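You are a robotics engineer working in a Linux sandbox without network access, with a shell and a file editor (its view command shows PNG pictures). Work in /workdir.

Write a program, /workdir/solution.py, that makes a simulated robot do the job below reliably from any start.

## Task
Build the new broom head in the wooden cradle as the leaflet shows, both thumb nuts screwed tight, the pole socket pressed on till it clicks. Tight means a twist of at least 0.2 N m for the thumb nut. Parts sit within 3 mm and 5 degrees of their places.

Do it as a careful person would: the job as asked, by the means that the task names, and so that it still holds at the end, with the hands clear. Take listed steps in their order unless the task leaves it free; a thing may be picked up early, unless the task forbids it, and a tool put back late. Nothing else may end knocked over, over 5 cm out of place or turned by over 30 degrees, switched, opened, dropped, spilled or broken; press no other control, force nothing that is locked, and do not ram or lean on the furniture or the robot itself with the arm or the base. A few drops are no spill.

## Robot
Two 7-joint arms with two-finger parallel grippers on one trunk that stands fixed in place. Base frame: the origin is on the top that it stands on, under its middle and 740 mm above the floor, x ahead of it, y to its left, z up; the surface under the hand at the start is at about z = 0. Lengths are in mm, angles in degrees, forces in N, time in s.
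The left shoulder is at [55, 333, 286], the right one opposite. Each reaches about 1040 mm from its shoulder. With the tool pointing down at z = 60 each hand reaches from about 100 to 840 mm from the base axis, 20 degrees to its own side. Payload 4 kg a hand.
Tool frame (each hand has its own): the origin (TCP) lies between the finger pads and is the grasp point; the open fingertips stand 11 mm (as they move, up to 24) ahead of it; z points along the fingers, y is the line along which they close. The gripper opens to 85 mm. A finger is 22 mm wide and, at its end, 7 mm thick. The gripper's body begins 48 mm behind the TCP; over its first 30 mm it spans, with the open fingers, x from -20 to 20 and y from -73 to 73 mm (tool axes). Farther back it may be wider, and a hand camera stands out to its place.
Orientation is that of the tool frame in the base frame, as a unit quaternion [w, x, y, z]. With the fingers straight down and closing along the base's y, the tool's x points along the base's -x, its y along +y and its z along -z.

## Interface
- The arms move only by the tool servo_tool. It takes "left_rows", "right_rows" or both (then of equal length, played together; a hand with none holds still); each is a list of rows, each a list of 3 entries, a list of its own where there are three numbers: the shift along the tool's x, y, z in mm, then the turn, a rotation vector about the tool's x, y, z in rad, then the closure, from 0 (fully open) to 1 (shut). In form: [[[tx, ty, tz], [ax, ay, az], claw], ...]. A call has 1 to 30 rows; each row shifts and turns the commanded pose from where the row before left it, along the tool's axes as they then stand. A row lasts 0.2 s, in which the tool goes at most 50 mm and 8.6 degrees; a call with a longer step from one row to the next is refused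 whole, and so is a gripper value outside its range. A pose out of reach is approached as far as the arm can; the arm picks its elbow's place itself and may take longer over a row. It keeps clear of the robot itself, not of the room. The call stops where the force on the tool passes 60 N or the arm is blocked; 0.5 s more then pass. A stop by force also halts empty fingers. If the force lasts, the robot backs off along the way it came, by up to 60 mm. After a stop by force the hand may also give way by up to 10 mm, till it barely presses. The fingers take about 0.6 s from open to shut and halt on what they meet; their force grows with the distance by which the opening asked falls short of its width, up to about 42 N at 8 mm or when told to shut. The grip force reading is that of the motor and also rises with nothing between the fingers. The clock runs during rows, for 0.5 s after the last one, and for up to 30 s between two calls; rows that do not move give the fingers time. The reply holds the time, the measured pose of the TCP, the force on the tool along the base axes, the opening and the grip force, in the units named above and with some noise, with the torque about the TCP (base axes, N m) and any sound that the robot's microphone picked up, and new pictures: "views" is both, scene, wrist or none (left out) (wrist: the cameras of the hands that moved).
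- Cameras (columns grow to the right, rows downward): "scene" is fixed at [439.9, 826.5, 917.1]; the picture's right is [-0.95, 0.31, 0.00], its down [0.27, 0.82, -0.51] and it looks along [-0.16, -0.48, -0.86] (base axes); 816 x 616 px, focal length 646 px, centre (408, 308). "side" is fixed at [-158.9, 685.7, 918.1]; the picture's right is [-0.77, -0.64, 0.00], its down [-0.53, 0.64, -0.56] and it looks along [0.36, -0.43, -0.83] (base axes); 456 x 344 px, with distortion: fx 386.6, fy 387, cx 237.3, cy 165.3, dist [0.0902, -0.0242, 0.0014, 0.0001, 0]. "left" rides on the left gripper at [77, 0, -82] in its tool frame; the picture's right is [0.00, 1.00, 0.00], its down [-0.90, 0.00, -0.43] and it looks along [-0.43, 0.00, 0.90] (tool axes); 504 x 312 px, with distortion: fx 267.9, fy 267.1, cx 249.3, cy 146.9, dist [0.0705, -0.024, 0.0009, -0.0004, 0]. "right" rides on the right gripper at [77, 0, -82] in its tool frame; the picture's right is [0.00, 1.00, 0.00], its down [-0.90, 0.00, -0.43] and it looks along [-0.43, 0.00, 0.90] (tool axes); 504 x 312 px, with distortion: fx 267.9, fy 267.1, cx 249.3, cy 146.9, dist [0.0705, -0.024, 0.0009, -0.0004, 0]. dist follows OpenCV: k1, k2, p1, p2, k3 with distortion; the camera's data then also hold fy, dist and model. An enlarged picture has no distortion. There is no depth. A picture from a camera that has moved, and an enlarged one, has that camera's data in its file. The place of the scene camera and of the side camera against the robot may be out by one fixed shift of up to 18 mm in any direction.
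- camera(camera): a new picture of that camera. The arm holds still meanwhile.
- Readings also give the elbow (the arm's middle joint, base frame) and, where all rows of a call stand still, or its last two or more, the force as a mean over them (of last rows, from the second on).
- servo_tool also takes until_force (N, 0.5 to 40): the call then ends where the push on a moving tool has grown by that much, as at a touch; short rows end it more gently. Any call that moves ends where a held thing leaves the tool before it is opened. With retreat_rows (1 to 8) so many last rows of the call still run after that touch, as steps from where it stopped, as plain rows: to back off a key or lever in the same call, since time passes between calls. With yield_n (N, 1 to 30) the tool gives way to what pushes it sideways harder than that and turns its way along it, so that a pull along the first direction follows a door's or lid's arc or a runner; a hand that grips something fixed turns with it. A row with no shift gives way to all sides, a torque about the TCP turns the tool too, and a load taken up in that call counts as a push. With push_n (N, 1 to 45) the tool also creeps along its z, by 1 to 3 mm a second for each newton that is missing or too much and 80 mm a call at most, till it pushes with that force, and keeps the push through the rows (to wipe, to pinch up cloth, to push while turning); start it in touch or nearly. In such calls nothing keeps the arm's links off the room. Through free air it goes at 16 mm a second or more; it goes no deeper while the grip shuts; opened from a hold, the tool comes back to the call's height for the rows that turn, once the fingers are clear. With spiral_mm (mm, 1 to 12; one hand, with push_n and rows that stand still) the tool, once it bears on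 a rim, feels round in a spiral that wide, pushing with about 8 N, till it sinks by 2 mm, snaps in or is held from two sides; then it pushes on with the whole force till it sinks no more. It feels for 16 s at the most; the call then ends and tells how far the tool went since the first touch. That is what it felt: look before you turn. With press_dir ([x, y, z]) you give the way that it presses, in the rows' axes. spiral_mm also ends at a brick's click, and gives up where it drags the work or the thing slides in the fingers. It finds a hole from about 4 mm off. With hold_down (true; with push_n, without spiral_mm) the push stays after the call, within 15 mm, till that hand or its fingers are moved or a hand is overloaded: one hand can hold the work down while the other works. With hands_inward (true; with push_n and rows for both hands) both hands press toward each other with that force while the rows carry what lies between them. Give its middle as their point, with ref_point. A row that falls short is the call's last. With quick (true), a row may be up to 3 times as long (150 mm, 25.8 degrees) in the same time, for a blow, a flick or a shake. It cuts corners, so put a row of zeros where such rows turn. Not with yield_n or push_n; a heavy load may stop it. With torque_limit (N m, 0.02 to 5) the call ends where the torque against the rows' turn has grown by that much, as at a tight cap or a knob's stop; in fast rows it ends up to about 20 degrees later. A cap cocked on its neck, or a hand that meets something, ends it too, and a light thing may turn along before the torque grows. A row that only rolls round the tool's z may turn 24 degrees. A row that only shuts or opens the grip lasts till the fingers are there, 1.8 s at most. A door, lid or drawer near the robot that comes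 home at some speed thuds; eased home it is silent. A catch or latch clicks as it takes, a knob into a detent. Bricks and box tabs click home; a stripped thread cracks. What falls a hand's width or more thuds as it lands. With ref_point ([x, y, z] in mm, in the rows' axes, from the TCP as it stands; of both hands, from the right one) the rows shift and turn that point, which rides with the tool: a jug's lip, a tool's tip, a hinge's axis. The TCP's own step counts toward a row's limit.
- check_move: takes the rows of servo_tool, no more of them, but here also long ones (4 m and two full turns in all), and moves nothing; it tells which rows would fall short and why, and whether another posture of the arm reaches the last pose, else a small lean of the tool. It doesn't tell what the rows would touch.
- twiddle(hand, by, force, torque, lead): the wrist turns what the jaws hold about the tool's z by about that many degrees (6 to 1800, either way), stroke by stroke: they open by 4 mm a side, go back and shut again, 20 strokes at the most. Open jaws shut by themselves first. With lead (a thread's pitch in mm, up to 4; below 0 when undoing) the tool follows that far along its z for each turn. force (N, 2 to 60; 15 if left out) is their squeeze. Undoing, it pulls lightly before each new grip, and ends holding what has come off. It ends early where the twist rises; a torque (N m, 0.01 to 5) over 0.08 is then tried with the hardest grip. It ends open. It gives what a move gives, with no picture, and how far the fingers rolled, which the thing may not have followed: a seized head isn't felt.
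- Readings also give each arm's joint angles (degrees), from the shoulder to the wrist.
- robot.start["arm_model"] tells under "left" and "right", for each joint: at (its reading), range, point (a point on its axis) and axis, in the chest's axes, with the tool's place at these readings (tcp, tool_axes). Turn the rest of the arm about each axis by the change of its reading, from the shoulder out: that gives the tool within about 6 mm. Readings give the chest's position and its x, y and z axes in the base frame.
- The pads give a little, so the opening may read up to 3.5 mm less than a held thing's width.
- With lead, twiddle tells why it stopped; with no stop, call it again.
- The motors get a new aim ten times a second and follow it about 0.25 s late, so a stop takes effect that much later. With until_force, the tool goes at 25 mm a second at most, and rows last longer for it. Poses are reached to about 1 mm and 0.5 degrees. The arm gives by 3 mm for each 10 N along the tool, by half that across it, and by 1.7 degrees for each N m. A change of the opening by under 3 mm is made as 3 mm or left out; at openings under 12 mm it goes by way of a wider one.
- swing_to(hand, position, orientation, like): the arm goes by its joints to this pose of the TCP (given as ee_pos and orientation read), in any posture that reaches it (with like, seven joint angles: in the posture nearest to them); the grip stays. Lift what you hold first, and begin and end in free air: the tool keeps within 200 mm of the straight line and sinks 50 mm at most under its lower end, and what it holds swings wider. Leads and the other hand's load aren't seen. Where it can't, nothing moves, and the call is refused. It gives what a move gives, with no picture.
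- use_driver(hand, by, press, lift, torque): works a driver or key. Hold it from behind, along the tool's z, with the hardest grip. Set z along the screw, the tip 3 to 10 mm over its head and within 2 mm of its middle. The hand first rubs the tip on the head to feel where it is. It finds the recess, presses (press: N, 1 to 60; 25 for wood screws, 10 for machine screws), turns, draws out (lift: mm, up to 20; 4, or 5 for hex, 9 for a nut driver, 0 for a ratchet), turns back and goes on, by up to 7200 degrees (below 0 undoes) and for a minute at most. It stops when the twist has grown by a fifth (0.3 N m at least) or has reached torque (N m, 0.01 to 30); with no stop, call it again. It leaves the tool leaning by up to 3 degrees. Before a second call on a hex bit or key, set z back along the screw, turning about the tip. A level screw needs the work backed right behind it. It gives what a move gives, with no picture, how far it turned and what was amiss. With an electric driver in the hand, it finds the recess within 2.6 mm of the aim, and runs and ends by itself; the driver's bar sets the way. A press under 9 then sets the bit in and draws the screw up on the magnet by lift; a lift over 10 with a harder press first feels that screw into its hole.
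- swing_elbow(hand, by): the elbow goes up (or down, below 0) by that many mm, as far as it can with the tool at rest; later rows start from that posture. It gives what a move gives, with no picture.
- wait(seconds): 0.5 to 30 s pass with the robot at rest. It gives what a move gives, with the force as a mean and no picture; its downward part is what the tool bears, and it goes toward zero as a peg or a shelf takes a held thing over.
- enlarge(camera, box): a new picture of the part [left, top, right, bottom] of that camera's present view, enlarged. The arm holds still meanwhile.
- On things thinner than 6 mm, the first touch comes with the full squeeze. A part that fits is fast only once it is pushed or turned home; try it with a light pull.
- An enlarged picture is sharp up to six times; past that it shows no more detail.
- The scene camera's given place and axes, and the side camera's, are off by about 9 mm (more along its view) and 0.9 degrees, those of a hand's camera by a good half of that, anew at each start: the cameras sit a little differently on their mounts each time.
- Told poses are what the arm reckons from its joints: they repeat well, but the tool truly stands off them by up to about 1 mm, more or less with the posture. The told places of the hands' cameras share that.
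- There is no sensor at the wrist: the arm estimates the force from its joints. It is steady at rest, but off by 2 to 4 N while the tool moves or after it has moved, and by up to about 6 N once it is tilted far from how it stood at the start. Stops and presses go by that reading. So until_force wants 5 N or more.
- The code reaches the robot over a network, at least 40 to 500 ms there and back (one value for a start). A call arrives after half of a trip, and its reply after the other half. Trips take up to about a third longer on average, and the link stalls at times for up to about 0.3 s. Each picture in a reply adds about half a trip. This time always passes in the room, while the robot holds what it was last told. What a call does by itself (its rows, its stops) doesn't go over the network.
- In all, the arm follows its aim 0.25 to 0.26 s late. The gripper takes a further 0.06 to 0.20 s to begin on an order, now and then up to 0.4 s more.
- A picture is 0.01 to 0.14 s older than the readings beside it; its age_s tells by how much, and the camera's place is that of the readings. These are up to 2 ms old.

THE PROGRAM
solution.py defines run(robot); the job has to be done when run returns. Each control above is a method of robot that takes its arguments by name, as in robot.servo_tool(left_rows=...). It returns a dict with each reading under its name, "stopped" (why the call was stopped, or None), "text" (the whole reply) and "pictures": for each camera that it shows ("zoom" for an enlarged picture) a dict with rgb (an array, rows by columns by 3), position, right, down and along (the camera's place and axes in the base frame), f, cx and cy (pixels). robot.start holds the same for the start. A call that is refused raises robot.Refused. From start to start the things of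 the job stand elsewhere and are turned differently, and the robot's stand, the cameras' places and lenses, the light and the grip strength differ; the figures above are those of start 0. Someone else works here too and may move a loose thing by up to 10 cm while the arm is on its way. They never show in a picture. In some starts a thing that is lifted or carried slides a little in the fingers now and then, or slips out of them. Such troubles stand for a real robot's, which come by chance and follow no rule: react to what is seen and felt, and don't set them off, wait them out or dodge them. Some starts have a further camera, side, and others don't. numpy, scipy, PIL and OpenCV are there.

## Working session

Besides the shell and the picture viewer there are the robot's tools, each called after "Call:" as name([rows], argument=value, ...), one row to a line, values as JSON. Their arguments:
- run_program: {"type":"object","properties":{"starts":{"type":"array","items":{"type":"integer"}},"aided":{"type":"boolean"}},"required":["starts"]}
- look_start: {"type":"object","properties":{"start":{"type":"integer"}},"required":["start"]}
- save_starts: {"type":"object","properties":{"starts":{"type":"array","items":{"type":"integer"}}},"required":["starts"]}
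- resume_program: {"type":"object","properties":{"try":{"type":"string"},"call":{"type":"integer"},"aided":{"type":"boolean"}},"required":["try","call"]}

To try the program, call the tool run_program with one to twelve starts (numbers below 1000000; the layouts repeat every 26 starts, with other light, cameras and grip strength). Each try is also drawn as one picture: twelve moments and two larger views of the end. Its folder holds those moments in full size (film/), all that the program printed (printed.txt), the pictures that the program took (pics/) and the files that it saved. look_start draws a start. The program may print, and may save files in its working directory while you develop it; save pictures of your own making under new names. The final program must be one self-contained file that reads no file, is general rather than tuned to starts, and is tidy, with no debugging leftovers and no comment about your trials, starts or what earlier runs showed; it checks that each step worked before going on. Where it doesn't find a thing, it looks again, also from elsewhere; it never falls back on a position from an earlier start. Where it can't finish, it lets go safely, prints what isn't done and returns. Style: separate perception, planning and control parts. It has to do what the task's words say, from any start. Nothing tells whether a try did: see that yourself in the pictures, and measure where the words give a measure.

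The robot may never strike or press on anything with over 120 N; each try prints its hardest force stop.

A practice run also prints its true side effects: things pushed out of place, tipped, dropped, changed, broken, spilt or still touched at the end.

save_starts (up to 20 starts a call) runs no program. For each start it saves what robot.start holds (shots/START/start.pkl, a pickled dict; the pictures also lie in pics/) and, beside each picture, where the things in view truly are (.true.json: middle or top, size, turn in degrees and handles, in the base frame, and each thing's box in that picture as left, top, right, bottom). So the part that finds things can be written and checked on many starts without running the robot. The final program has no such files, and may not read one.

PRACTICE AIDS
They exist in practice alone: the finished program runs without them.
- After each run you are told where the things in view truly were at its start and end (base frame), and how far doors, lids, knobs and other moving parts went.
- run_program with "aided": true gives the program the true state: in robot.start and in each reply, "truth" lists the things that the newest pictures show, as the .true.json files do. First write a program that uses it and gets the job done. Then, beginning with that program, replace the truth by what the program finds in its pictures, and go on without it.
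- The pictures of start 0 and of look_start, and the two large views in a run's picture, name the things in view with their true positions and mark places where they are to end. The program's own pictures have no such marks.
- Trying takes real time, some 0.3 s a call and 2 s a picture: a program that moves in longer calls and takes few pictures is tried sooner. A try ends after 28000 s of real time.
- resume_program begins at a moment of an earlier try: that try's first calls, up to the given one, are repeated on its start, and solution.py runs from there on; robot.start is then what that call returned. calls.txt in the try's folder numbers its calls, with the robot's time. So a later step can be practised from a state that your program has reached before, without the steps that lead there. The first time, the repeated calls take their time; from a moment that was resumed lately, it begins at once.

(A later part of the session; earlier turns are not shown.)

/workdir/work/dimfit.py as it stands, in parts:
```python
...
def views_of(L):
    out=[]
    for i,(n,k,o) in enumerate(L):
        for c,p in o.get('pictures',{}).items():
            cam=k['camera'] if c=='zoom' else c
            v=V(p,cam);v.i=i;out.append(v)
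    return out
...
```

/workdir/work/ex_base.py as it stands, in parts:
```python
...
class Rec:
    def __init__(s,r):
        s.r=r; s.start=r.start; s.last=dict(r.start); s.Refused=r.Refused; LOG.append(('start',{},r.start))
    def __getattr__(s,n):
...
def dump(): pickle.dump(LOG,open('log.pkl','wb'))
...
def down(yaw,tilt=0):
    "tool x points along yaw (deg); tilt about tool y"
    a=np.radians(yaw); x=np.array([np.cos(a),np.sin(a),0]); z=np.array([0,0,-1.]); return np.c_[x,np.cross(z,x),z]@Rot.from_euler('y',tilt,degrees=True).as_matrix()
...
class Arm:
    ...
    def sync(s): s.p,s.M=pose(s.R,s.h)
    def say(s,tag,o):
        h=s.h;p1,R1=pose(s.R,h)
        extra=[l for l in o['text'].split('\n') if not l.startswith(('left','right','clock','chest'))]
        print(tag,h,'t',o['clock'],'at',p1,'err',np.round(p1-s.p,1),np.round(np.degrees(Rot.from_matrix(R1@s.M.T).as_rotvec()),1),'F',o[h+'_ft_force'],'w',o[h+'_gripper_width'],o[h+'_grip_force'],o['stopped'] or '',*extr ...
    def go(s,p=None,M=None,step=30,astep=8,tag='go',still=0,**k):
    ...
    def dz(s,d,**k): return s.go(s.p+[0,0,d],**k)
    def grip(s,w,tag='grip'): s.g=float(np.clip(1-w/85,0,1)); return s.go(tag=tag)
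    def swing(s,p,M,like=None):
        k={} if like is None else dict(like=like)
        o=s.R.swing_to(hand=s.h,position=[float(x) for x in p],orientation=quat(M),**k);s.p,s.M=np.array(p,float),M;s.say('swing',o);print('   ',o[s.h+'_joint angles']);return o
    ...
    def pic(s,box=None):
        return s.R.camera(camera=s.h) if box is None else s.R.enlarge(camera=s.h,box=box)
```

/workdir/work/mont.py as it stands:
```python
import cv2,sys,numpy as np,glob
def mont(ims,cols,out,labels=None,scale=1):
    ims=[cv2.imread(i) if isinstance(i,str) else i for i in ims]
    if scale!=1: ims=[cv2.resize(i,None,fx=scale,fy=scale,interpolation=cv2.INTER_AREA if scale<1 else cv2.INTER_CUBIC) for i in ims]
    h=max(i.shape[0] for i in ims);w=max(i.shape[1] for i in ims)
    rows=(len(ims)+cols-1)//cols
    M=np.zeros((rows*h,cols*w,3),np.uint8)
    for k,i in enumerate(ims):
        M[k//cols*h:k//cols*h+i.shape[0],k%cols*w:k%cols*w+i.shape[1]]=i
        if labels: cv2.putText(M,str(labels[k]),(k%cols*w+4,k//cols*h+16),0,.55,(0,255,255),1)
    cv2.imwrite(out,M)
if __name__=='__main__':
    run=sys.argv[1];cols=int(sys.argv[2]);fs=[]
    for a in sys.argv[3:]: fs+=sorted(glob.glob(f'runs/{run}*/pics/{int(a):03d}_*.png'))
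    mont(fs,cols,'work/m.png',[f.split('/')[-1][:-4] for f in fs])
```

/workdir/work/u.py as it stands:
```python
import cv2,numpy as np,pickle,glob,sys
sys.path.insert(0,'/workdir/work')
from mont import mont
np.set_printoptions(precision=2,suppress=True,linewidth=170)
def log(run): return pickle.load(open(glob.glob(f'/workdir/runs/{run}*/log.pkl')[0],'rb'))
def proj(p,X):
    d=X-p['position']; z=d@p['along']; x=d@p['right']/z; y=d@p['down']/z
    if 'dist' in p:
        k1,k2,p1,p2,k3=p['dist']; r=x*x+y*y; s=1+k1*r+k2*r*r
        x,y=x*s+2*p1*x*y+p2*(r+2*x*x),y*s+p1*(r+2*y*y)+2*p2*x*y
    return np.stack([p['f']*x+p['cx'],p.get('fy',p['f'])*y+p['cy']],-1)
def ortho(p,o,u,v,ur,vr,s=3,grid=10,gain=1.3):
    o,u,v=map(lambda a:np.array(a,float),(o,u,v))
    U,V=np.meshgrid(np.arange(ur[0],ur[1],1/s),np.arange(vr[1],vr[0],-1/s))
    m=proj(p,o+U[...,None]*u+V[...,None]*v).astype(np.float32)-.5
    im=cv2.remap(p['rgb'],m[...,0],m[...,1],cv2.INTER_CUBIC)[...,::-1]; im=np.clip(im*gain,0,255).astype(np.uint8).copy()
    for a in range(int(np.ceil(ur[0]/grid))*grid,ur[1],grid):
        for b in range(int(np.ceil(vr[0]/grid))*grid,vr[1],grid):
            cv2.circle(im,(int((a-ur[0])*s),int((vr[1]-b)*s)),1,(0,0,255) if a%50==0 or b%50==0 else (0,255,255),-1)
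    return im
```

View /workdir/work/m.png

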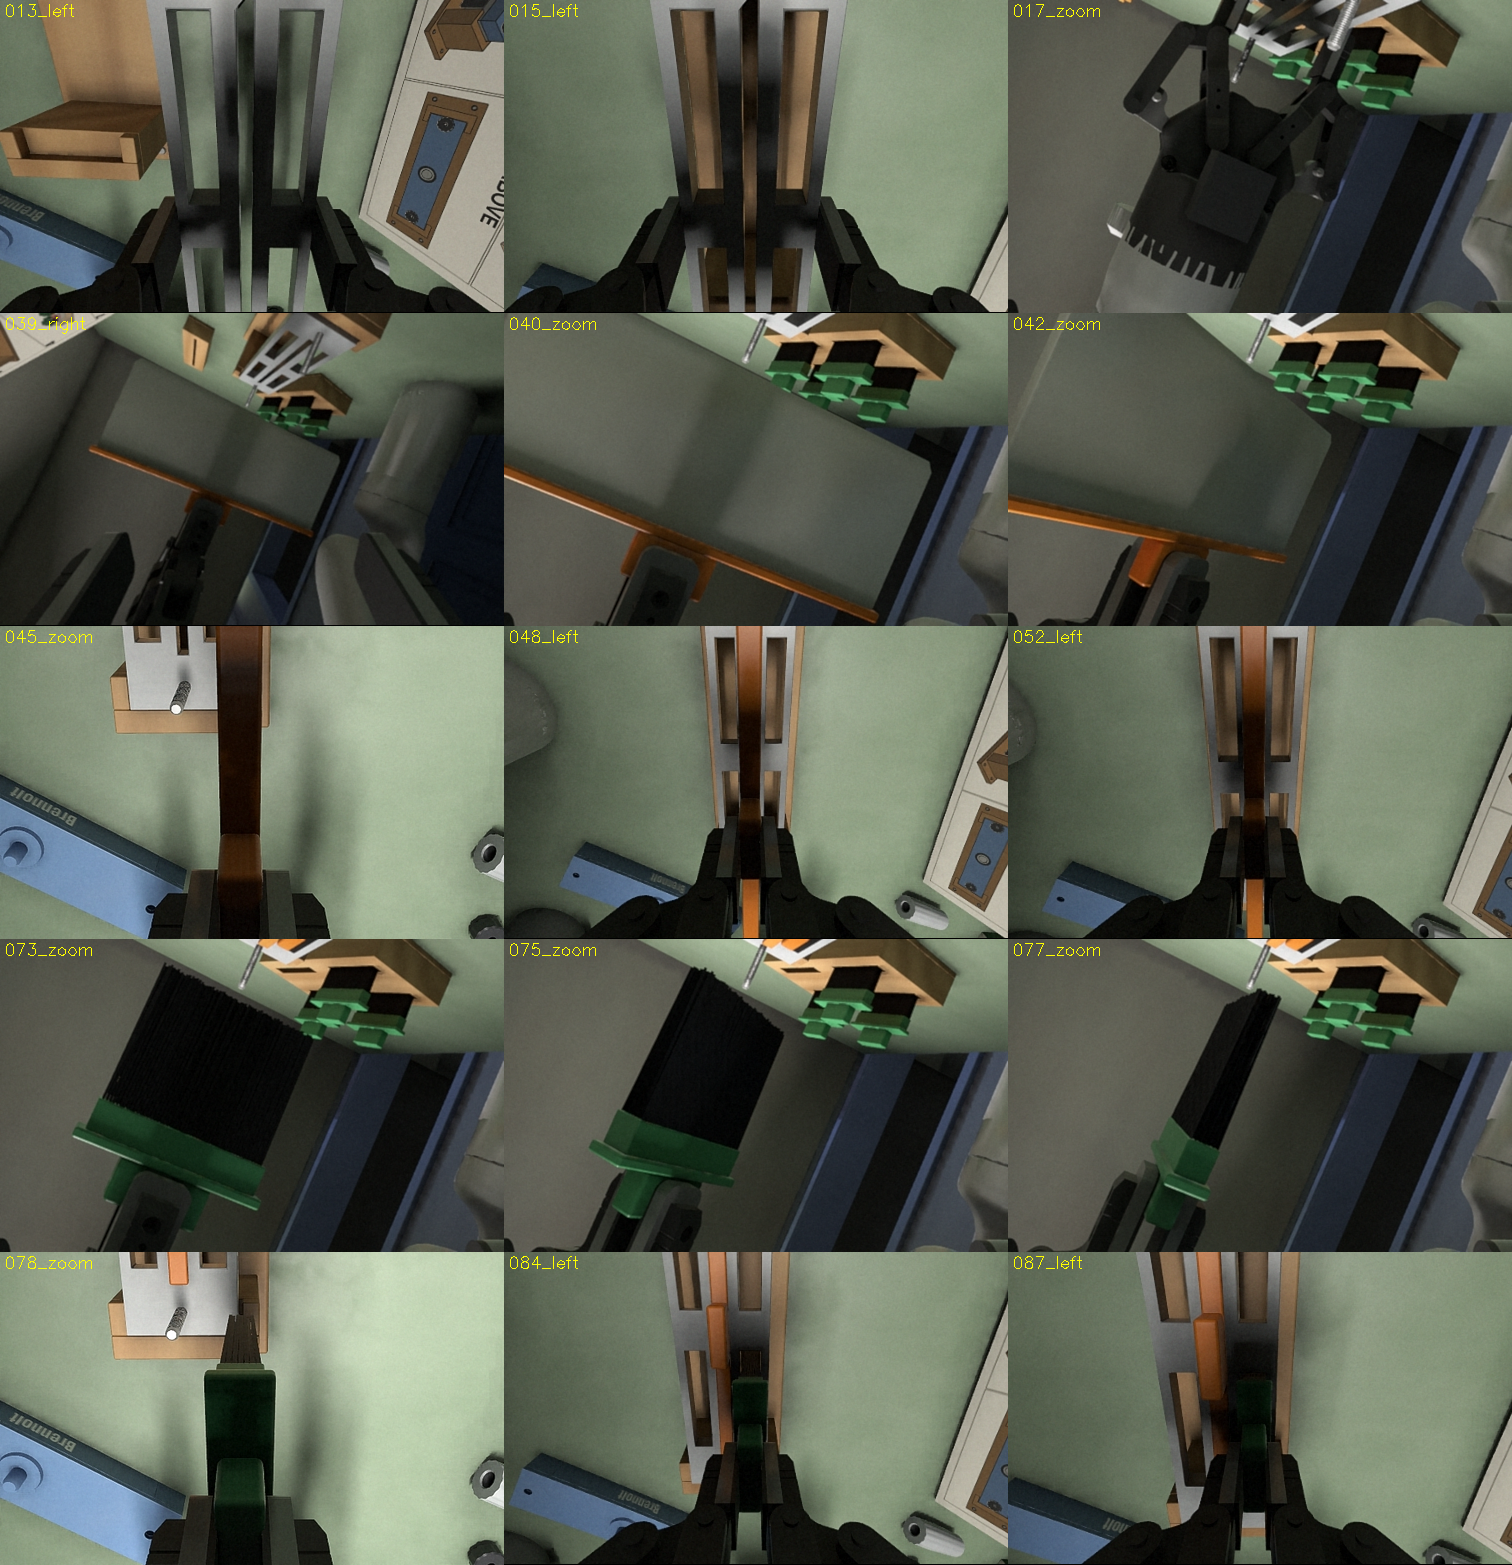

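View /workdir/runs/005_start0/film.png

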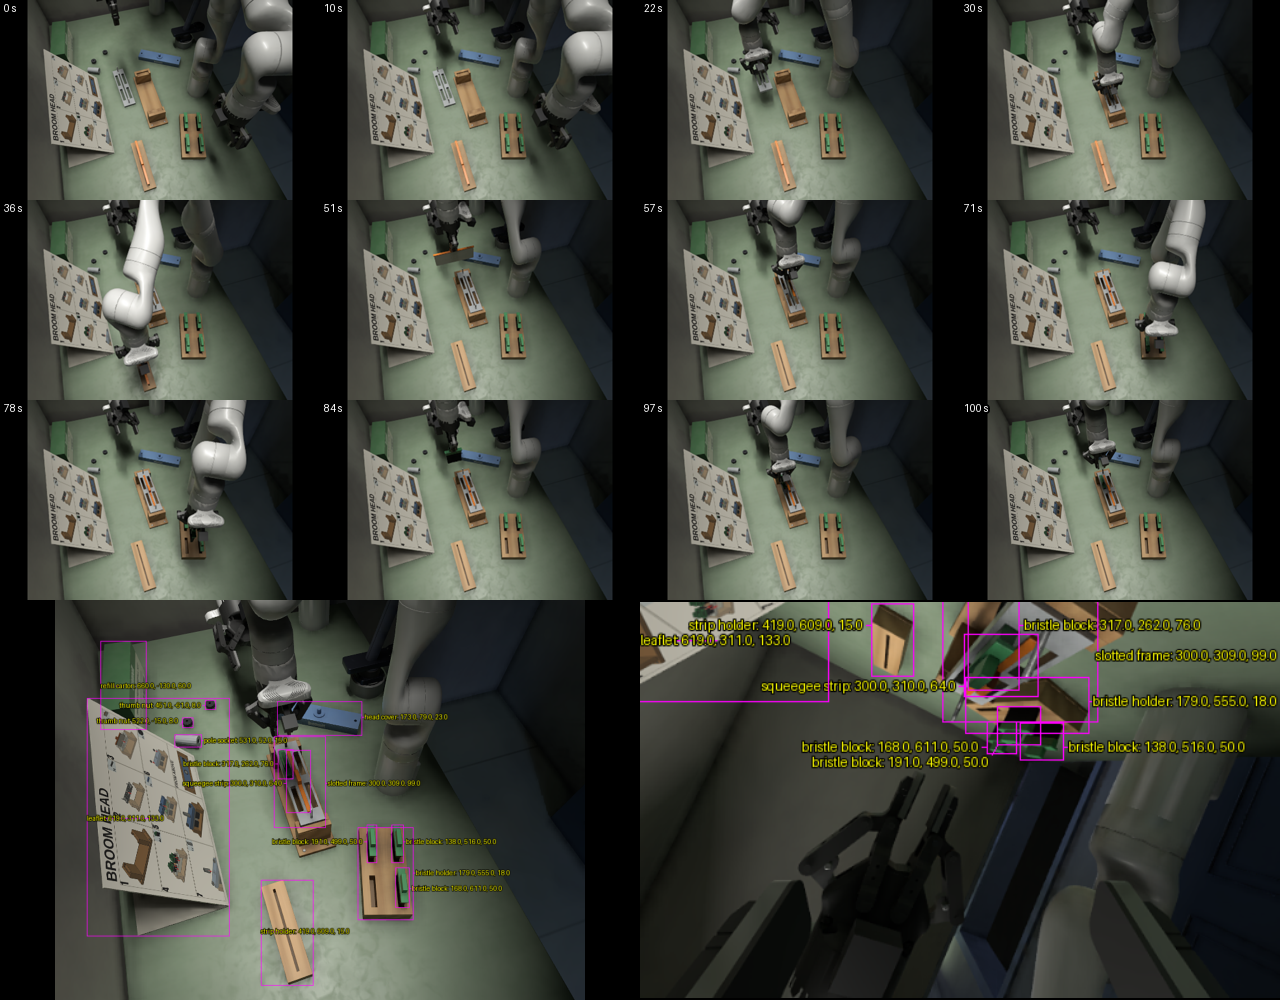

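```bash
cd /workdir/work; cat > c.py <<'E'
from u import *
A=[]
for s in (0,2,4,10,16,17,1,3,7,11,18,14):
    d=pickle.load(open(f'../shots/{s}/start.pkl','rb'));p=d['pictures']['scene']
    k=.3;im=ortho(p,[0,0,0],[0,-1,0],[1,0,0],(-1200,1000),(-250,900),s=k,grid=100,gain=1.7)
    for y in range(-1000,1201,200): cv2.putText(im,str(y),(int((1200-y)*k)-12,im.shape[0]-4),0,.35,(0,255,255))
    for x in range(0,901,200): cv2.putText(im,str(x),(2,int((900-x)*k)+3),0,.35,(0,255,255))
    cv2.putText(im,str(s),(30,20),0,.7,(0,255,255),2);A.append(im)
mont(A,3,'m.png')
E
python3 c.py
```

```text
(no output)
```

View /workdir/work/m.png

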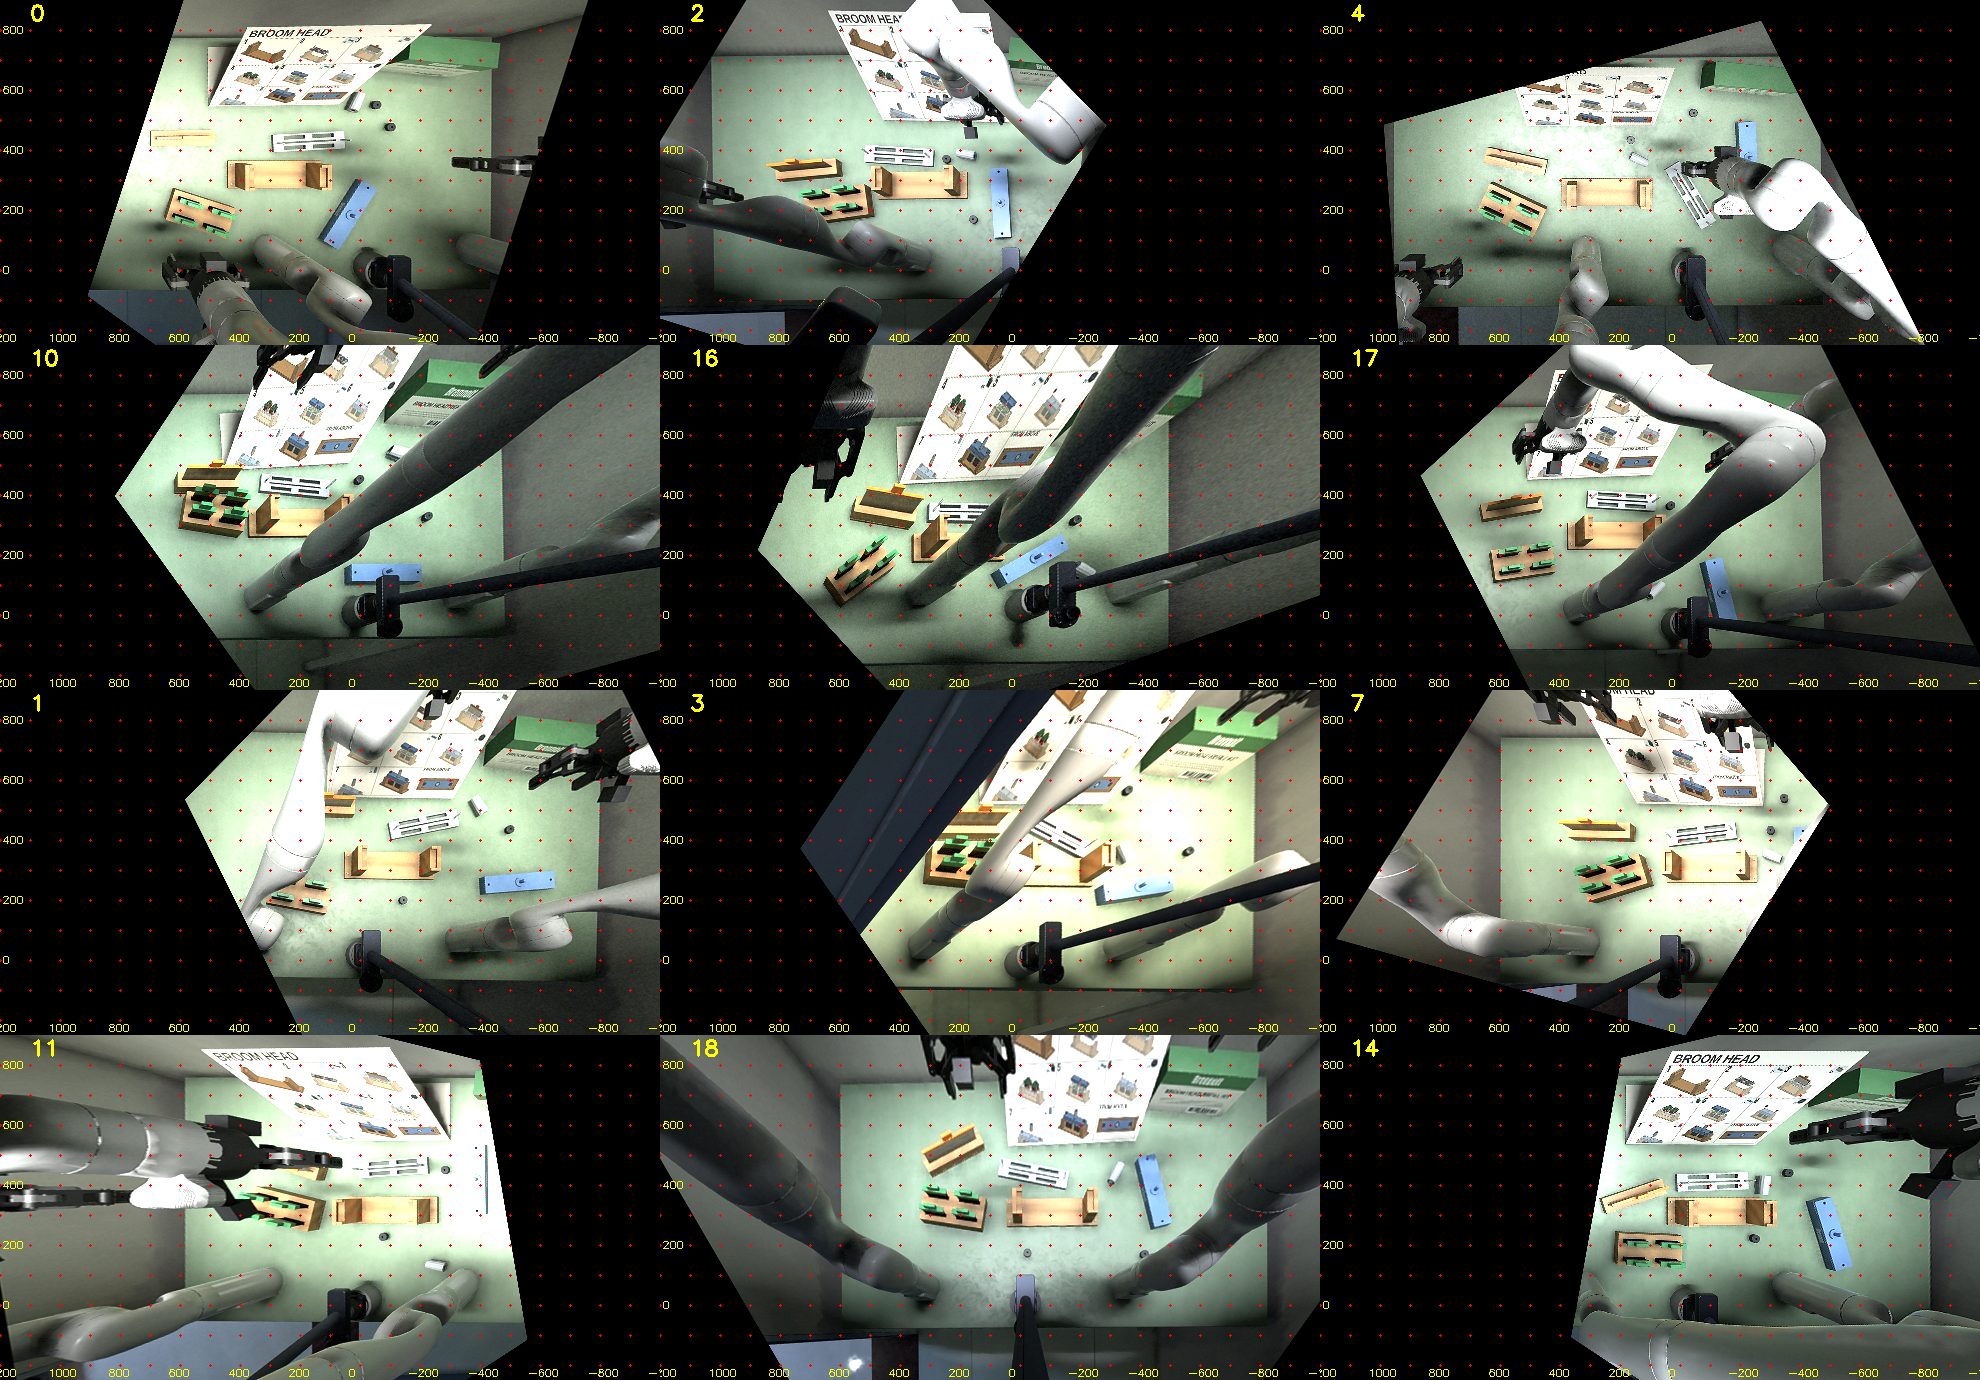

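```bash
cd /workdir
sed -i "s/('left','right','clock','chest')/('left','right','clock','chest','hardest','stops so','stopped')/; s/o\['stopped'\] or '',/(o['stopped'] or '')[:75],/" work/ex_base.py
cat work/ex_base.py > solution.py; cat >> solution.py <<'E'
def truth(R,name):
    return [t for t in R.last.get('truth',[]) if t['name']==name]
def zoom_at(R,X,r):
    p=R.start['pictures']['scene'];d=np.array(X)-p['position'];z=d@p['along'];u=p['cx']+p['f']*d@p['right']/z;v=p['cy']+p['f']*d@p['down']/z;s=r*p['f']/z
    try: R.enlarge(camera='scene',box=[int(max(0,u-s*1.32)),int(max(0,v-s)),int(min(815,u+s*1.32)),int(min(615,v+s))])
    except R.Refused as e: print(e)
def fr(z,x):
    z=np.array(z,float);z/=np.linalg.norm(z);y=np.cross(z,x);y/=np.linalg.norm(y);return np.c_[np.cross(y,z),y,z]
def run(robot):
    R=Rec(robot); t=time.time(); L=Arm(R,'left'); Q=Arm(R,'right'); Z=[126,69,378,225]
    C=np.array([299.4,309.2,0]); cy=-90.15; u=np.array([np.cos(np.radians(cy)),np.sin(np.radians(cy)),0]); v=np.array([-u[1],u[0],0]); up=np.array([0,0,1.])
    try:
        Q.go([368,-150,330])
        L.swing([330,500,330],fr([0,.8,-.6],[-1,0,0]),[20,0,0,100,80,60,-60]); zoom_at(R,L.p-L.M[:,2]*130,190)
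        L.go(M=fr([0,.8,-.6],[0,1,1])); zoom_at(R,L.p-L.M[:,2]*130,190); L.grip(20);zoom_at(R,L.p-L.M[:,2]*50,100)
        L.swing([405,199.6,150],down(92.7),[20,20,0,120,0,40,-100])
        L.grip(72); L.go([405,199.6,22.5],step=15); L.grip(0); L.dz(130,step=15)
        L.swing(C+up*125,down(cy+180),[0,0,0,130,0,40,-90])
        L.go(C+up*90,step=2,until_force=6); L.grip(72); L.dz(150); L.pic()
        K=np.array([172.5,78.5,0])
        L.swing(K+up*200,down(-32),[65,0,0,125,0,50,0]); L.pic(); print(truth(R,'head cover')); L.go(K+up*30,step=15); L.grip(0); L.pic(); L.dz(170,step=15); L.pic()
        L.swing([330,400,400],fr([0,.95,.2],[-1,0,0]),[40,0,0,100,80,100,-60]); zoom_at(R,L.p,110)
        L.swing(C+up*200,down(cy+180),[0,0,0,130,0,40,-90]); L.pic(); L.go(C+up*160,step=8); L.pic()
        o=L.go(C+up*110,step=2,until_force=6); L.pic()
        if L.p[2]>120: L.go(still=4,push_n=10,spiral_mm=3); L.go(C*[1,1,0]*0+[L.p[0],L.p[1],110],step=2,until_force=8)
        L.grip(72); L.dz(100); L.pic(); L.swing([200,620,330],down(180),[-50,5,0,95,0,80,-110])
        N=np.array([451,-61,0.])
        Q.swing(N+up*130,down(200),[35,30,0,90,0,60,120]); Q.pic(); Q.pic(Z); print(truth(R,'thumb nut')); Q.grip(50); Q.go(N+up*26,step=12); Q.pic(); Q.grip(0); Q.dz(150,step=15); Q.pic(); Q.pic([168,120,336,224])
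        P=C+u*102
        Q.swing(P+up*190,down(100),[65,30,0,70,0,80,-140]); Q.pic(); Q.go(P+up*160,step=6); Q.pic();Q.pic([168,120,336,224])
        Q.go(P+up*135,step=1.5,until_force=5); Q.pic([168,120,336,224]); zoom_at(R,P+up*120,70)
        Q.go(still=4,push_n=8,spiral_mm=3); zoom_at(R,P+up*120,70)
        for i in range(4):
            o=R.twiddle(hand='right',by=1800,force=20,torque=0.4,lead=1); Q.say('twiddle',o); print(o['right_joint angles'],o['right_moment'],round(time.time()-t)); zoom_at(R,P+up*120,70)
            if 'twist' in o['text']: break
        Q.sync(); Q.g=.4; Q.dz(80); Q.pic()
        print(time.time()-t)
    finally: dump()
E
```

```text
(no output)
```

Call:
run_program(starts=[0], aided=true)

```text
start 0: the program crashed; ended at 48 s after 25 calls; force stops 0; side effects: head cover is still touched; picture: runs/006_start0/film.png
truly, at the start (base frame, mm): slotted frame middle [406.0, 201.0, 25.0], turned -87.0 degrees; bristle block middle [168.0, 611.0, 50.0], turned -108.0 degrees; bristle block middle [221.0, 594.0, 50.0], turned -108.0 degrees; bristle block middle [138.0, 516.0, 50.0], turned -108.0 degrees; bristle block middle [191.0, 499.0, 50.0], turned -108.0 degrees; squeegee strip middle [419.0, 609.0, 50.0], turned -89.0 degrees; head cover middle [173.0, 79.0, 23.0], turned -32.0 degrees; thumb nut middle [522.0, -15.0, 8.0], turned 11.0 degrees; thumb nut middle [451.0, -61.0, 8.0], turned -166.0 degrees; pole socket middle [531.0, 52.0, 15.0], turned -27.0 degrees; bristle holder middle [179.0, 555.0, 18.0], turned -108.0 degrees; strip holder middle [418.0, 609.0, 15.0], turned -89.0 degrees; leaflet middle [619.0, 311.0, 133.0], turned -89.0 degrees; refill carton middle [660.0, -130.0, 60.0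], turned -96.0 degrees
truly, at the end (base frame, mm): slotted frame middle [300.0, 310.0, 99.0], turned -90.0 degrees; bristle block middle [168.0, 611.0, 50.0], turned -108.0 degrees; bristle block middle [221.0, 594.0, 50.0], turned -108.0 degrees; bristle block middle [138.0, 516.0, 50.0], turned -108.0 degrees; bristle block middle [191.0, 499.0, 50.0], turned -108.0 degrees; squeegee strip middle [419.0, 609.0, 50.0], turned -89.0 degrees; head cover middle [173.0, 79.0, 193.0], turned -32.0 degrees; thumb nut middle [522.0, -15.0, 8.0], turned 11.0 degrees; thumb nut middle [451.0, -61.0, 8.0], turned -166.0 degrees; pole socket middle [531.0, 52.0, 15.0], turned -27.0 degrees; refill carton middle [660.0, -130.0, 60.0], turned -96.0 degrees
72.0 0.0 
go left t 22.7 at [405.8 199.7  22.6] err [0.8 0.1 0.1] [ 0.2  0.3 -0.1] F [4.4, -1.6, 2.2] w 72.0 0.0 
grip left t 24.2 at [404.7 199.9  22.1] err [-0.3  0.3 -0.4] [ 0.2  0.1 -0.3] F [1.8, -1.0, -0.3] w 55.9 41.6 
go left t 26.5 at [404.3 199.7 152.2] err [-0.7  0.1 -0.3] [ 0.2  0.1 -0.3] F [1.1, -0.9, -1.9] w 55.9 41.9 
swing left t 28.4 at [299.  309.8 124.5] err [-0.4  0.6 -0.5] [-0.2 -0.1  0.1] F [2.5, -1.8, -2.7] w 55.9 41.5 
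    [2.9, 9.9, -1.4, 138.0, 0.0, 32.0, -94.2]
go left t 32.5 at [299.5 309.6  96.1] err [0.1 0.4 6.1] [ 0.2 -0.  -0. ] F [1.2, -2.2, -1.0] w 55.9 41.8 stopped in row 18 (left hand): the force on the tool changed by as much as 
grip left t 33.5 at [299.5 309.5  96. ] err [ 0.  -0.1 -0.1] [-0.2  0.   0. ] F [1.7, -1.8, -0.4] w 72.0 0.0 
go left t 35.0 at [299.3 309.2 246.1] err [-0.2 -0.4  0. ] [-0.1 -0.1 -0. ] F [1.6, -0.9, -2.0] w 72.0 0.1 
swing left t 39.7 at [172.   78.3 199.6] err [-0.5 -0.2 -0.4] [ 0.3 -0.1 -0. ] F [3.4, -0.2, -0.9] w 72.0 0.1 
    [87.4, 3.9, 22.9, 125.0, -1.7, 51.6, -31.4]
[{'name': 'head cover', 'centre': [173.0, 79.0, 23.0], 'size': [228.0, 56.0, 45.0], 'yaw': -32.0, 'tilt': 0, 'foot_top_z': [0.0, 45.0]}]
go left t 42.7 at [172.2  79.   29.1] err [-0.3  0.5 -0.9] [0.4 0.  0.1] F [1.6, -0.7, -0.1] w 72.0 0.1 
grip left t 44.6 at [172.2  78.4  30.1] err [-0.3 -0.1  0.1] [ 0.   0.1 -0. ] F [2.4, -1.9, 4.2] w 55.9 41.5 
go left t 47.6 at [172.5  78.6 200.3] err [0.  0.1 0.3] [ 0.  0. -0.] F [1.8, -0.8, -2.4] w 55.9 41.9 
Traceback (most recent call last):
  File "solution.py", line 86, in run
    L.swing([330,400,400],fr([0,.95,.2],[-1,0,0]),[40,0,0,100,80,100,-60]); zoom_at(R,L.p,110)
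    ~~~~~~~^^^^^^^^^^^^^^^^^^^^^^^^^^^^^^^^^^^^^^^^^^^^^^^^^^^^^^^^^^^^^^^
  File "solution.py", line 59, in swing
    o=s.R.swing_to(hand=s.h,position=[float(x) for x in p],orientation=quat(M),**k);s.p,s.M=np.array(p,float),M;s.say('swing',o);print('   ',o[s.h+'_joint angles']);return o
  File "solution.py", line 9, in f
    o=getattr(s.r,n)(**k); LOG.append((n,k,o))
Refused: it found no way there; nothing moved
```

```bash
cd /workdir; cat runs/006*/printed.txt | sed 's/, / /g' | cut -c1-420; ls runs/006*/pics/*.png | xargs -n1 basename | tr '\n' ' '
```

```text
go right t 2.3 at [ 368.4 -149.7  330.3] err [0.4 0.3 0.3] [0.1 0.  0. ] F [-1.2 1.1 0.8] w 85.3 0.1 
swing left t 9.7 at [329.9 499.7 330. ] err [-0.1 -0.3  0. ] [ 0.1 -0.1  0.1] F [1.7 0.6 -0.5] w 85.3 0.1 
    [80.4 49.2 114.2 124.6 0.1 46.9 -149.9]
go left t 12.8 at [329.9 499.4 329.7] err [-0.1 -0.6 -0.3] [-0.1  0.1 -0. ] F [2.0 -0.6 0.3] w 85.3 0.0 
grip left t 14.2 at [329.7 499.6 329.9] err [-0.3 -0.4 -0.1] [-0.1 -0.1 -0. ] F [0.7 0.8 -1.1] w 19.5 0.0 
swing left t 19.0 at [404.9 199.5 150.2] err [-0.1 -0.1  0.2] [ 0.2  0.  -0.1] F [1.6 0.2 0.0] w 19.5 0.0 
    [28.3 20.2 9.8 114.7 -4.4 45.6 -108.6]
grip left t 20.4 at [404.9 199.6 150. ] err [-0.1  0.   0. ] [ 0.2  0.  -0.1] F [1.5 0.2 0.0] w 72.0 0.0 
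go left t 22.7 at [405.8 199.7  22.6] err [0.8 0.1 0.1] [ 0.2  0.3 -0.1] F [4.4 -1.6 2.2] w 72.0 0.0 
grip left t 24.2 at [404.7 199.9  22.1] err [-0.3  0.3 -0.4] [ 0.2  0.1 -0.3] F [1.8 -1.0 -0.3] w 55.9 41.6 
go left t 26.5 at [404.3 199.7 152.2] err [-0.7  0.1 -0.3] [ 0.2  0.1 -0.3] F [1.1 -0.9 -1.9] w 55.9 41.9 
swing left t 28.4 at [299.  309.8 124.5] err [-0.4  0.6 -0.5] [-0.2 -0.1  0.1] F [2.5 -1.8 -2.7] w 55.9 41.5 
    [2.9 9.9 -1.4 138.0 0.0 32.0 -94.2]
go left t 32.5 at [299.5 309.6  96.1] err [0.1 0.4 6.1] [ 0.2 -0.  -0. ] F [1.2 -2.2 -1.0] w 55.9 41.8 stopped in row 18 (left hand): the force on the tool changed by as much as 
grip left t 33.5 at [299.5 309.5  96. ] err [ 0.  -0.1 -0.1] [-0.2  0.   0. ] F [1.7 -1.8 -0.4] w 72.0 0.0 
go left t 35.0 at [299.3 309.2 246.1] err [-0.2 -0.4  0. ] [-0.1 -0.1 -0. ] F [1.6 -0.9 -2.0] w 72.0 0.1 
swing left t 39.7 at [172.   78.3 199.6] err [-0.5 -0.2 -0.4] [ 0.3 -0.1 -0. ] F [3.4 -0.2 -0.9] w 72.0 0.1 
    [87.4 3.9 22.9 125.0 -1.7 51.6 -31.4]
[{'name': 'head cover' 'centre': [173.0 79.0 23.0] 'size': [228.0 56.0 45.0] 'yaw': -32.0 'tilt': 0 'foot_top_z': [0.0 45.0]}]
go left t 42.7 at [172.2  79.   29.1] err [-0.3  0.5 -0.9] [0.4 0.  0.1] F [1.6 -0.7 -0.1] w 72.0 0.1 
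grip left t 44.6 at [172.2  78.4  30.1] err [-0.3 -0.1  0.1] [ 0.   0.1 -0. ] F [2.4 -1.9 4.2] w 55.9 41.5 
go left t 47.6 at [172.5  78.6 200.3] err [0.  0.1 0.3] [ 0.  0. -0.] F [1.8 -0.8 -2.4] w 55.9 41.9 
Traceback (most recent call last):
  File "solution.py" line 86 in run
    L.swing([330,400,400],fr([0,.95,.2],[-1,0,0]),[40,0,0,100,80,100,-60]); zoom_at(R,L.p,110)
    ~~~~~~~^^^^^^^^^^^^^^^^^^^^^^^^^^^^^^^^^^^^^^^^^^^^^^^^^^^^^^^^^^^^^^^
  File "solution.py" line 59 in swing
    o=s.R.swing_to(hand=s.h,position=[float(x) for x in p],orientation=quat(M),**k);s.p,s.M=np.array(p,float),M;s.say('swing',o);print('   ',o[s.h+'_joint angles']);return o
  File "solution.py" line 9 in f
    o=getattr(s.r,n)(**k); LOG.append((n,k,o))
Refused: it found no way there; nothing moved
000_left.png 000_right.png 000_scene.png 000_side.png 004_zoom.png 006_zoom.png 008_zoom.png 021_left.png 024_left.png 027_left.png 030_left.png 
```

```bash
cd /workdir; tail -4 runs/006*/calls.txt; python3 - <<'E'
s=open('solution.py').read()
a=s.index("        Q.go([368,-150,330])");b=s.index("        L.swing(C+up*200,down(cy+180)")
open('solution.py','w').write(s[:a]+"        L.g=1; R.start['pictures']['scene']=R.camera(camera='scene')['pictures']['scene']\n"+s[b:])
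E
sed -i 's/s.last=dict(r.start)/s.last=dict(r.start); s.last.update(r.wait(seconds=.5) if "left_ee_pos" not in r.start else {})/' solution.py work/ex_base.py; python3 work/mont.py 006 3 4 6 8
```

```text
21 44.6 s servo_tool
22 44.6 s camera
23 47.6 s servo_tool
24 47.7 s camera
```

View /workdir/work/m.png

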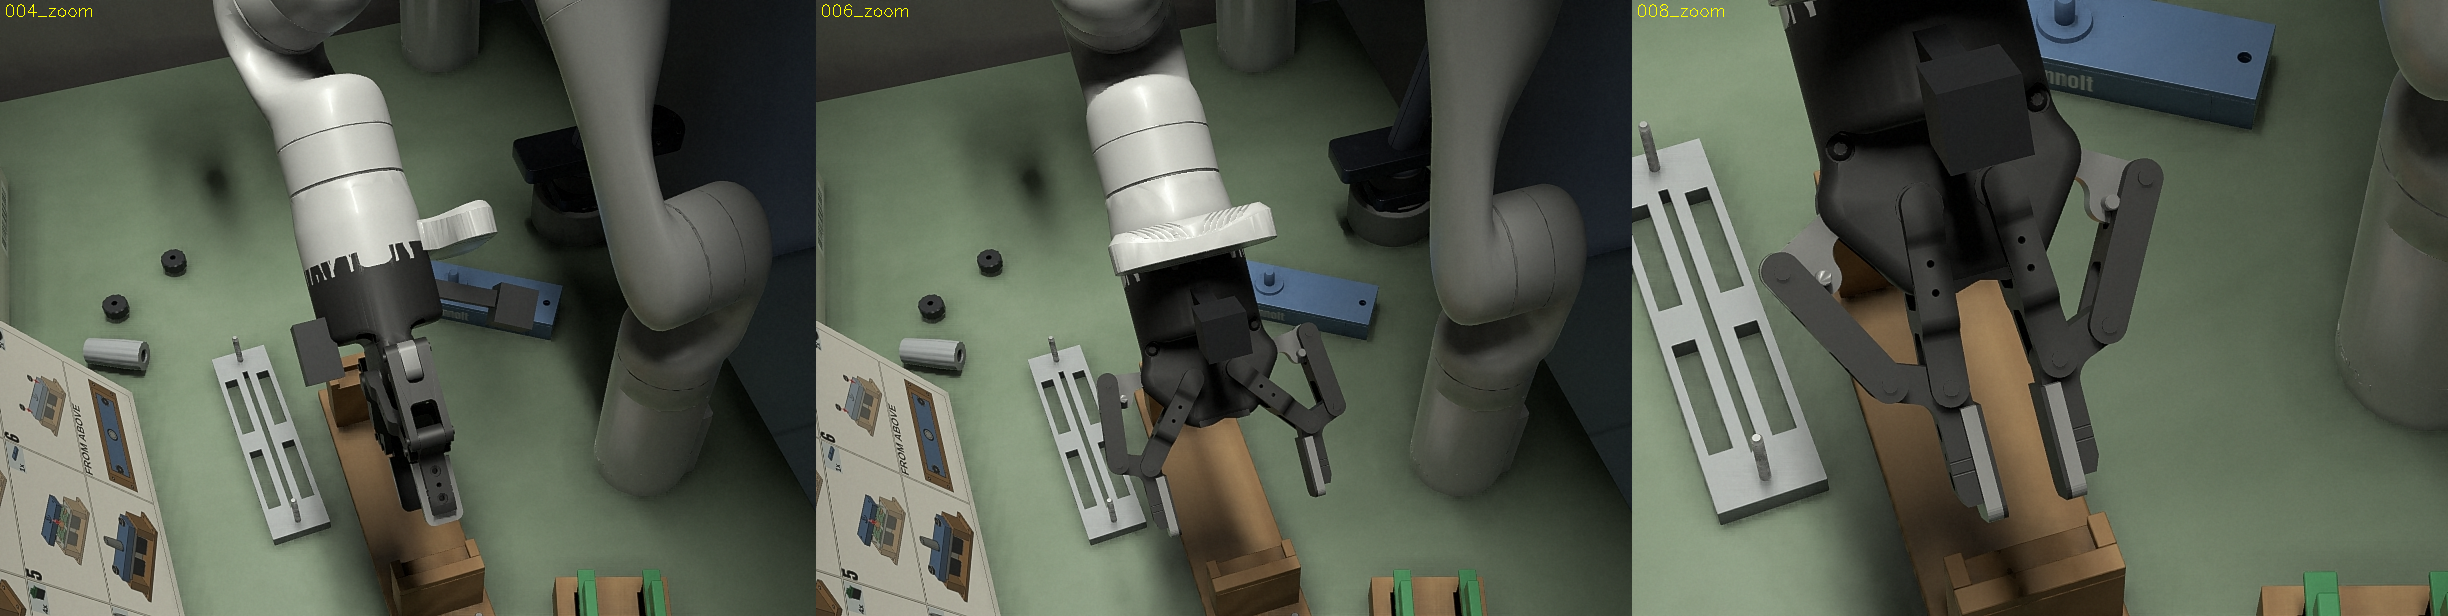

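```bash
cd /workdir/work; cat > c.py <<'E'
from u import *
from scipy.spatial.transform import Rotation as Rot
L=log('006');A=[];j=0
for i,(n,k,o) in enumerate(L):
    if 'left_ee_pos' in o: p=np.array(o['left_ee_pos']);q=o['left_orientation'];M=Rot.from_quat([*q[1:],q[0]]).as_matrix()
    if n=='enlarge':
        A.append(ortho(o['pictures']['zoom'],p,M[:,0 if j==0 else 1],-M[:,2],(-120,130),(-40,240),s=2.2,gain=1.8));j+=1
mont(A,3,'m.png')
E
python3 c.py
```

```text
(no output)
```

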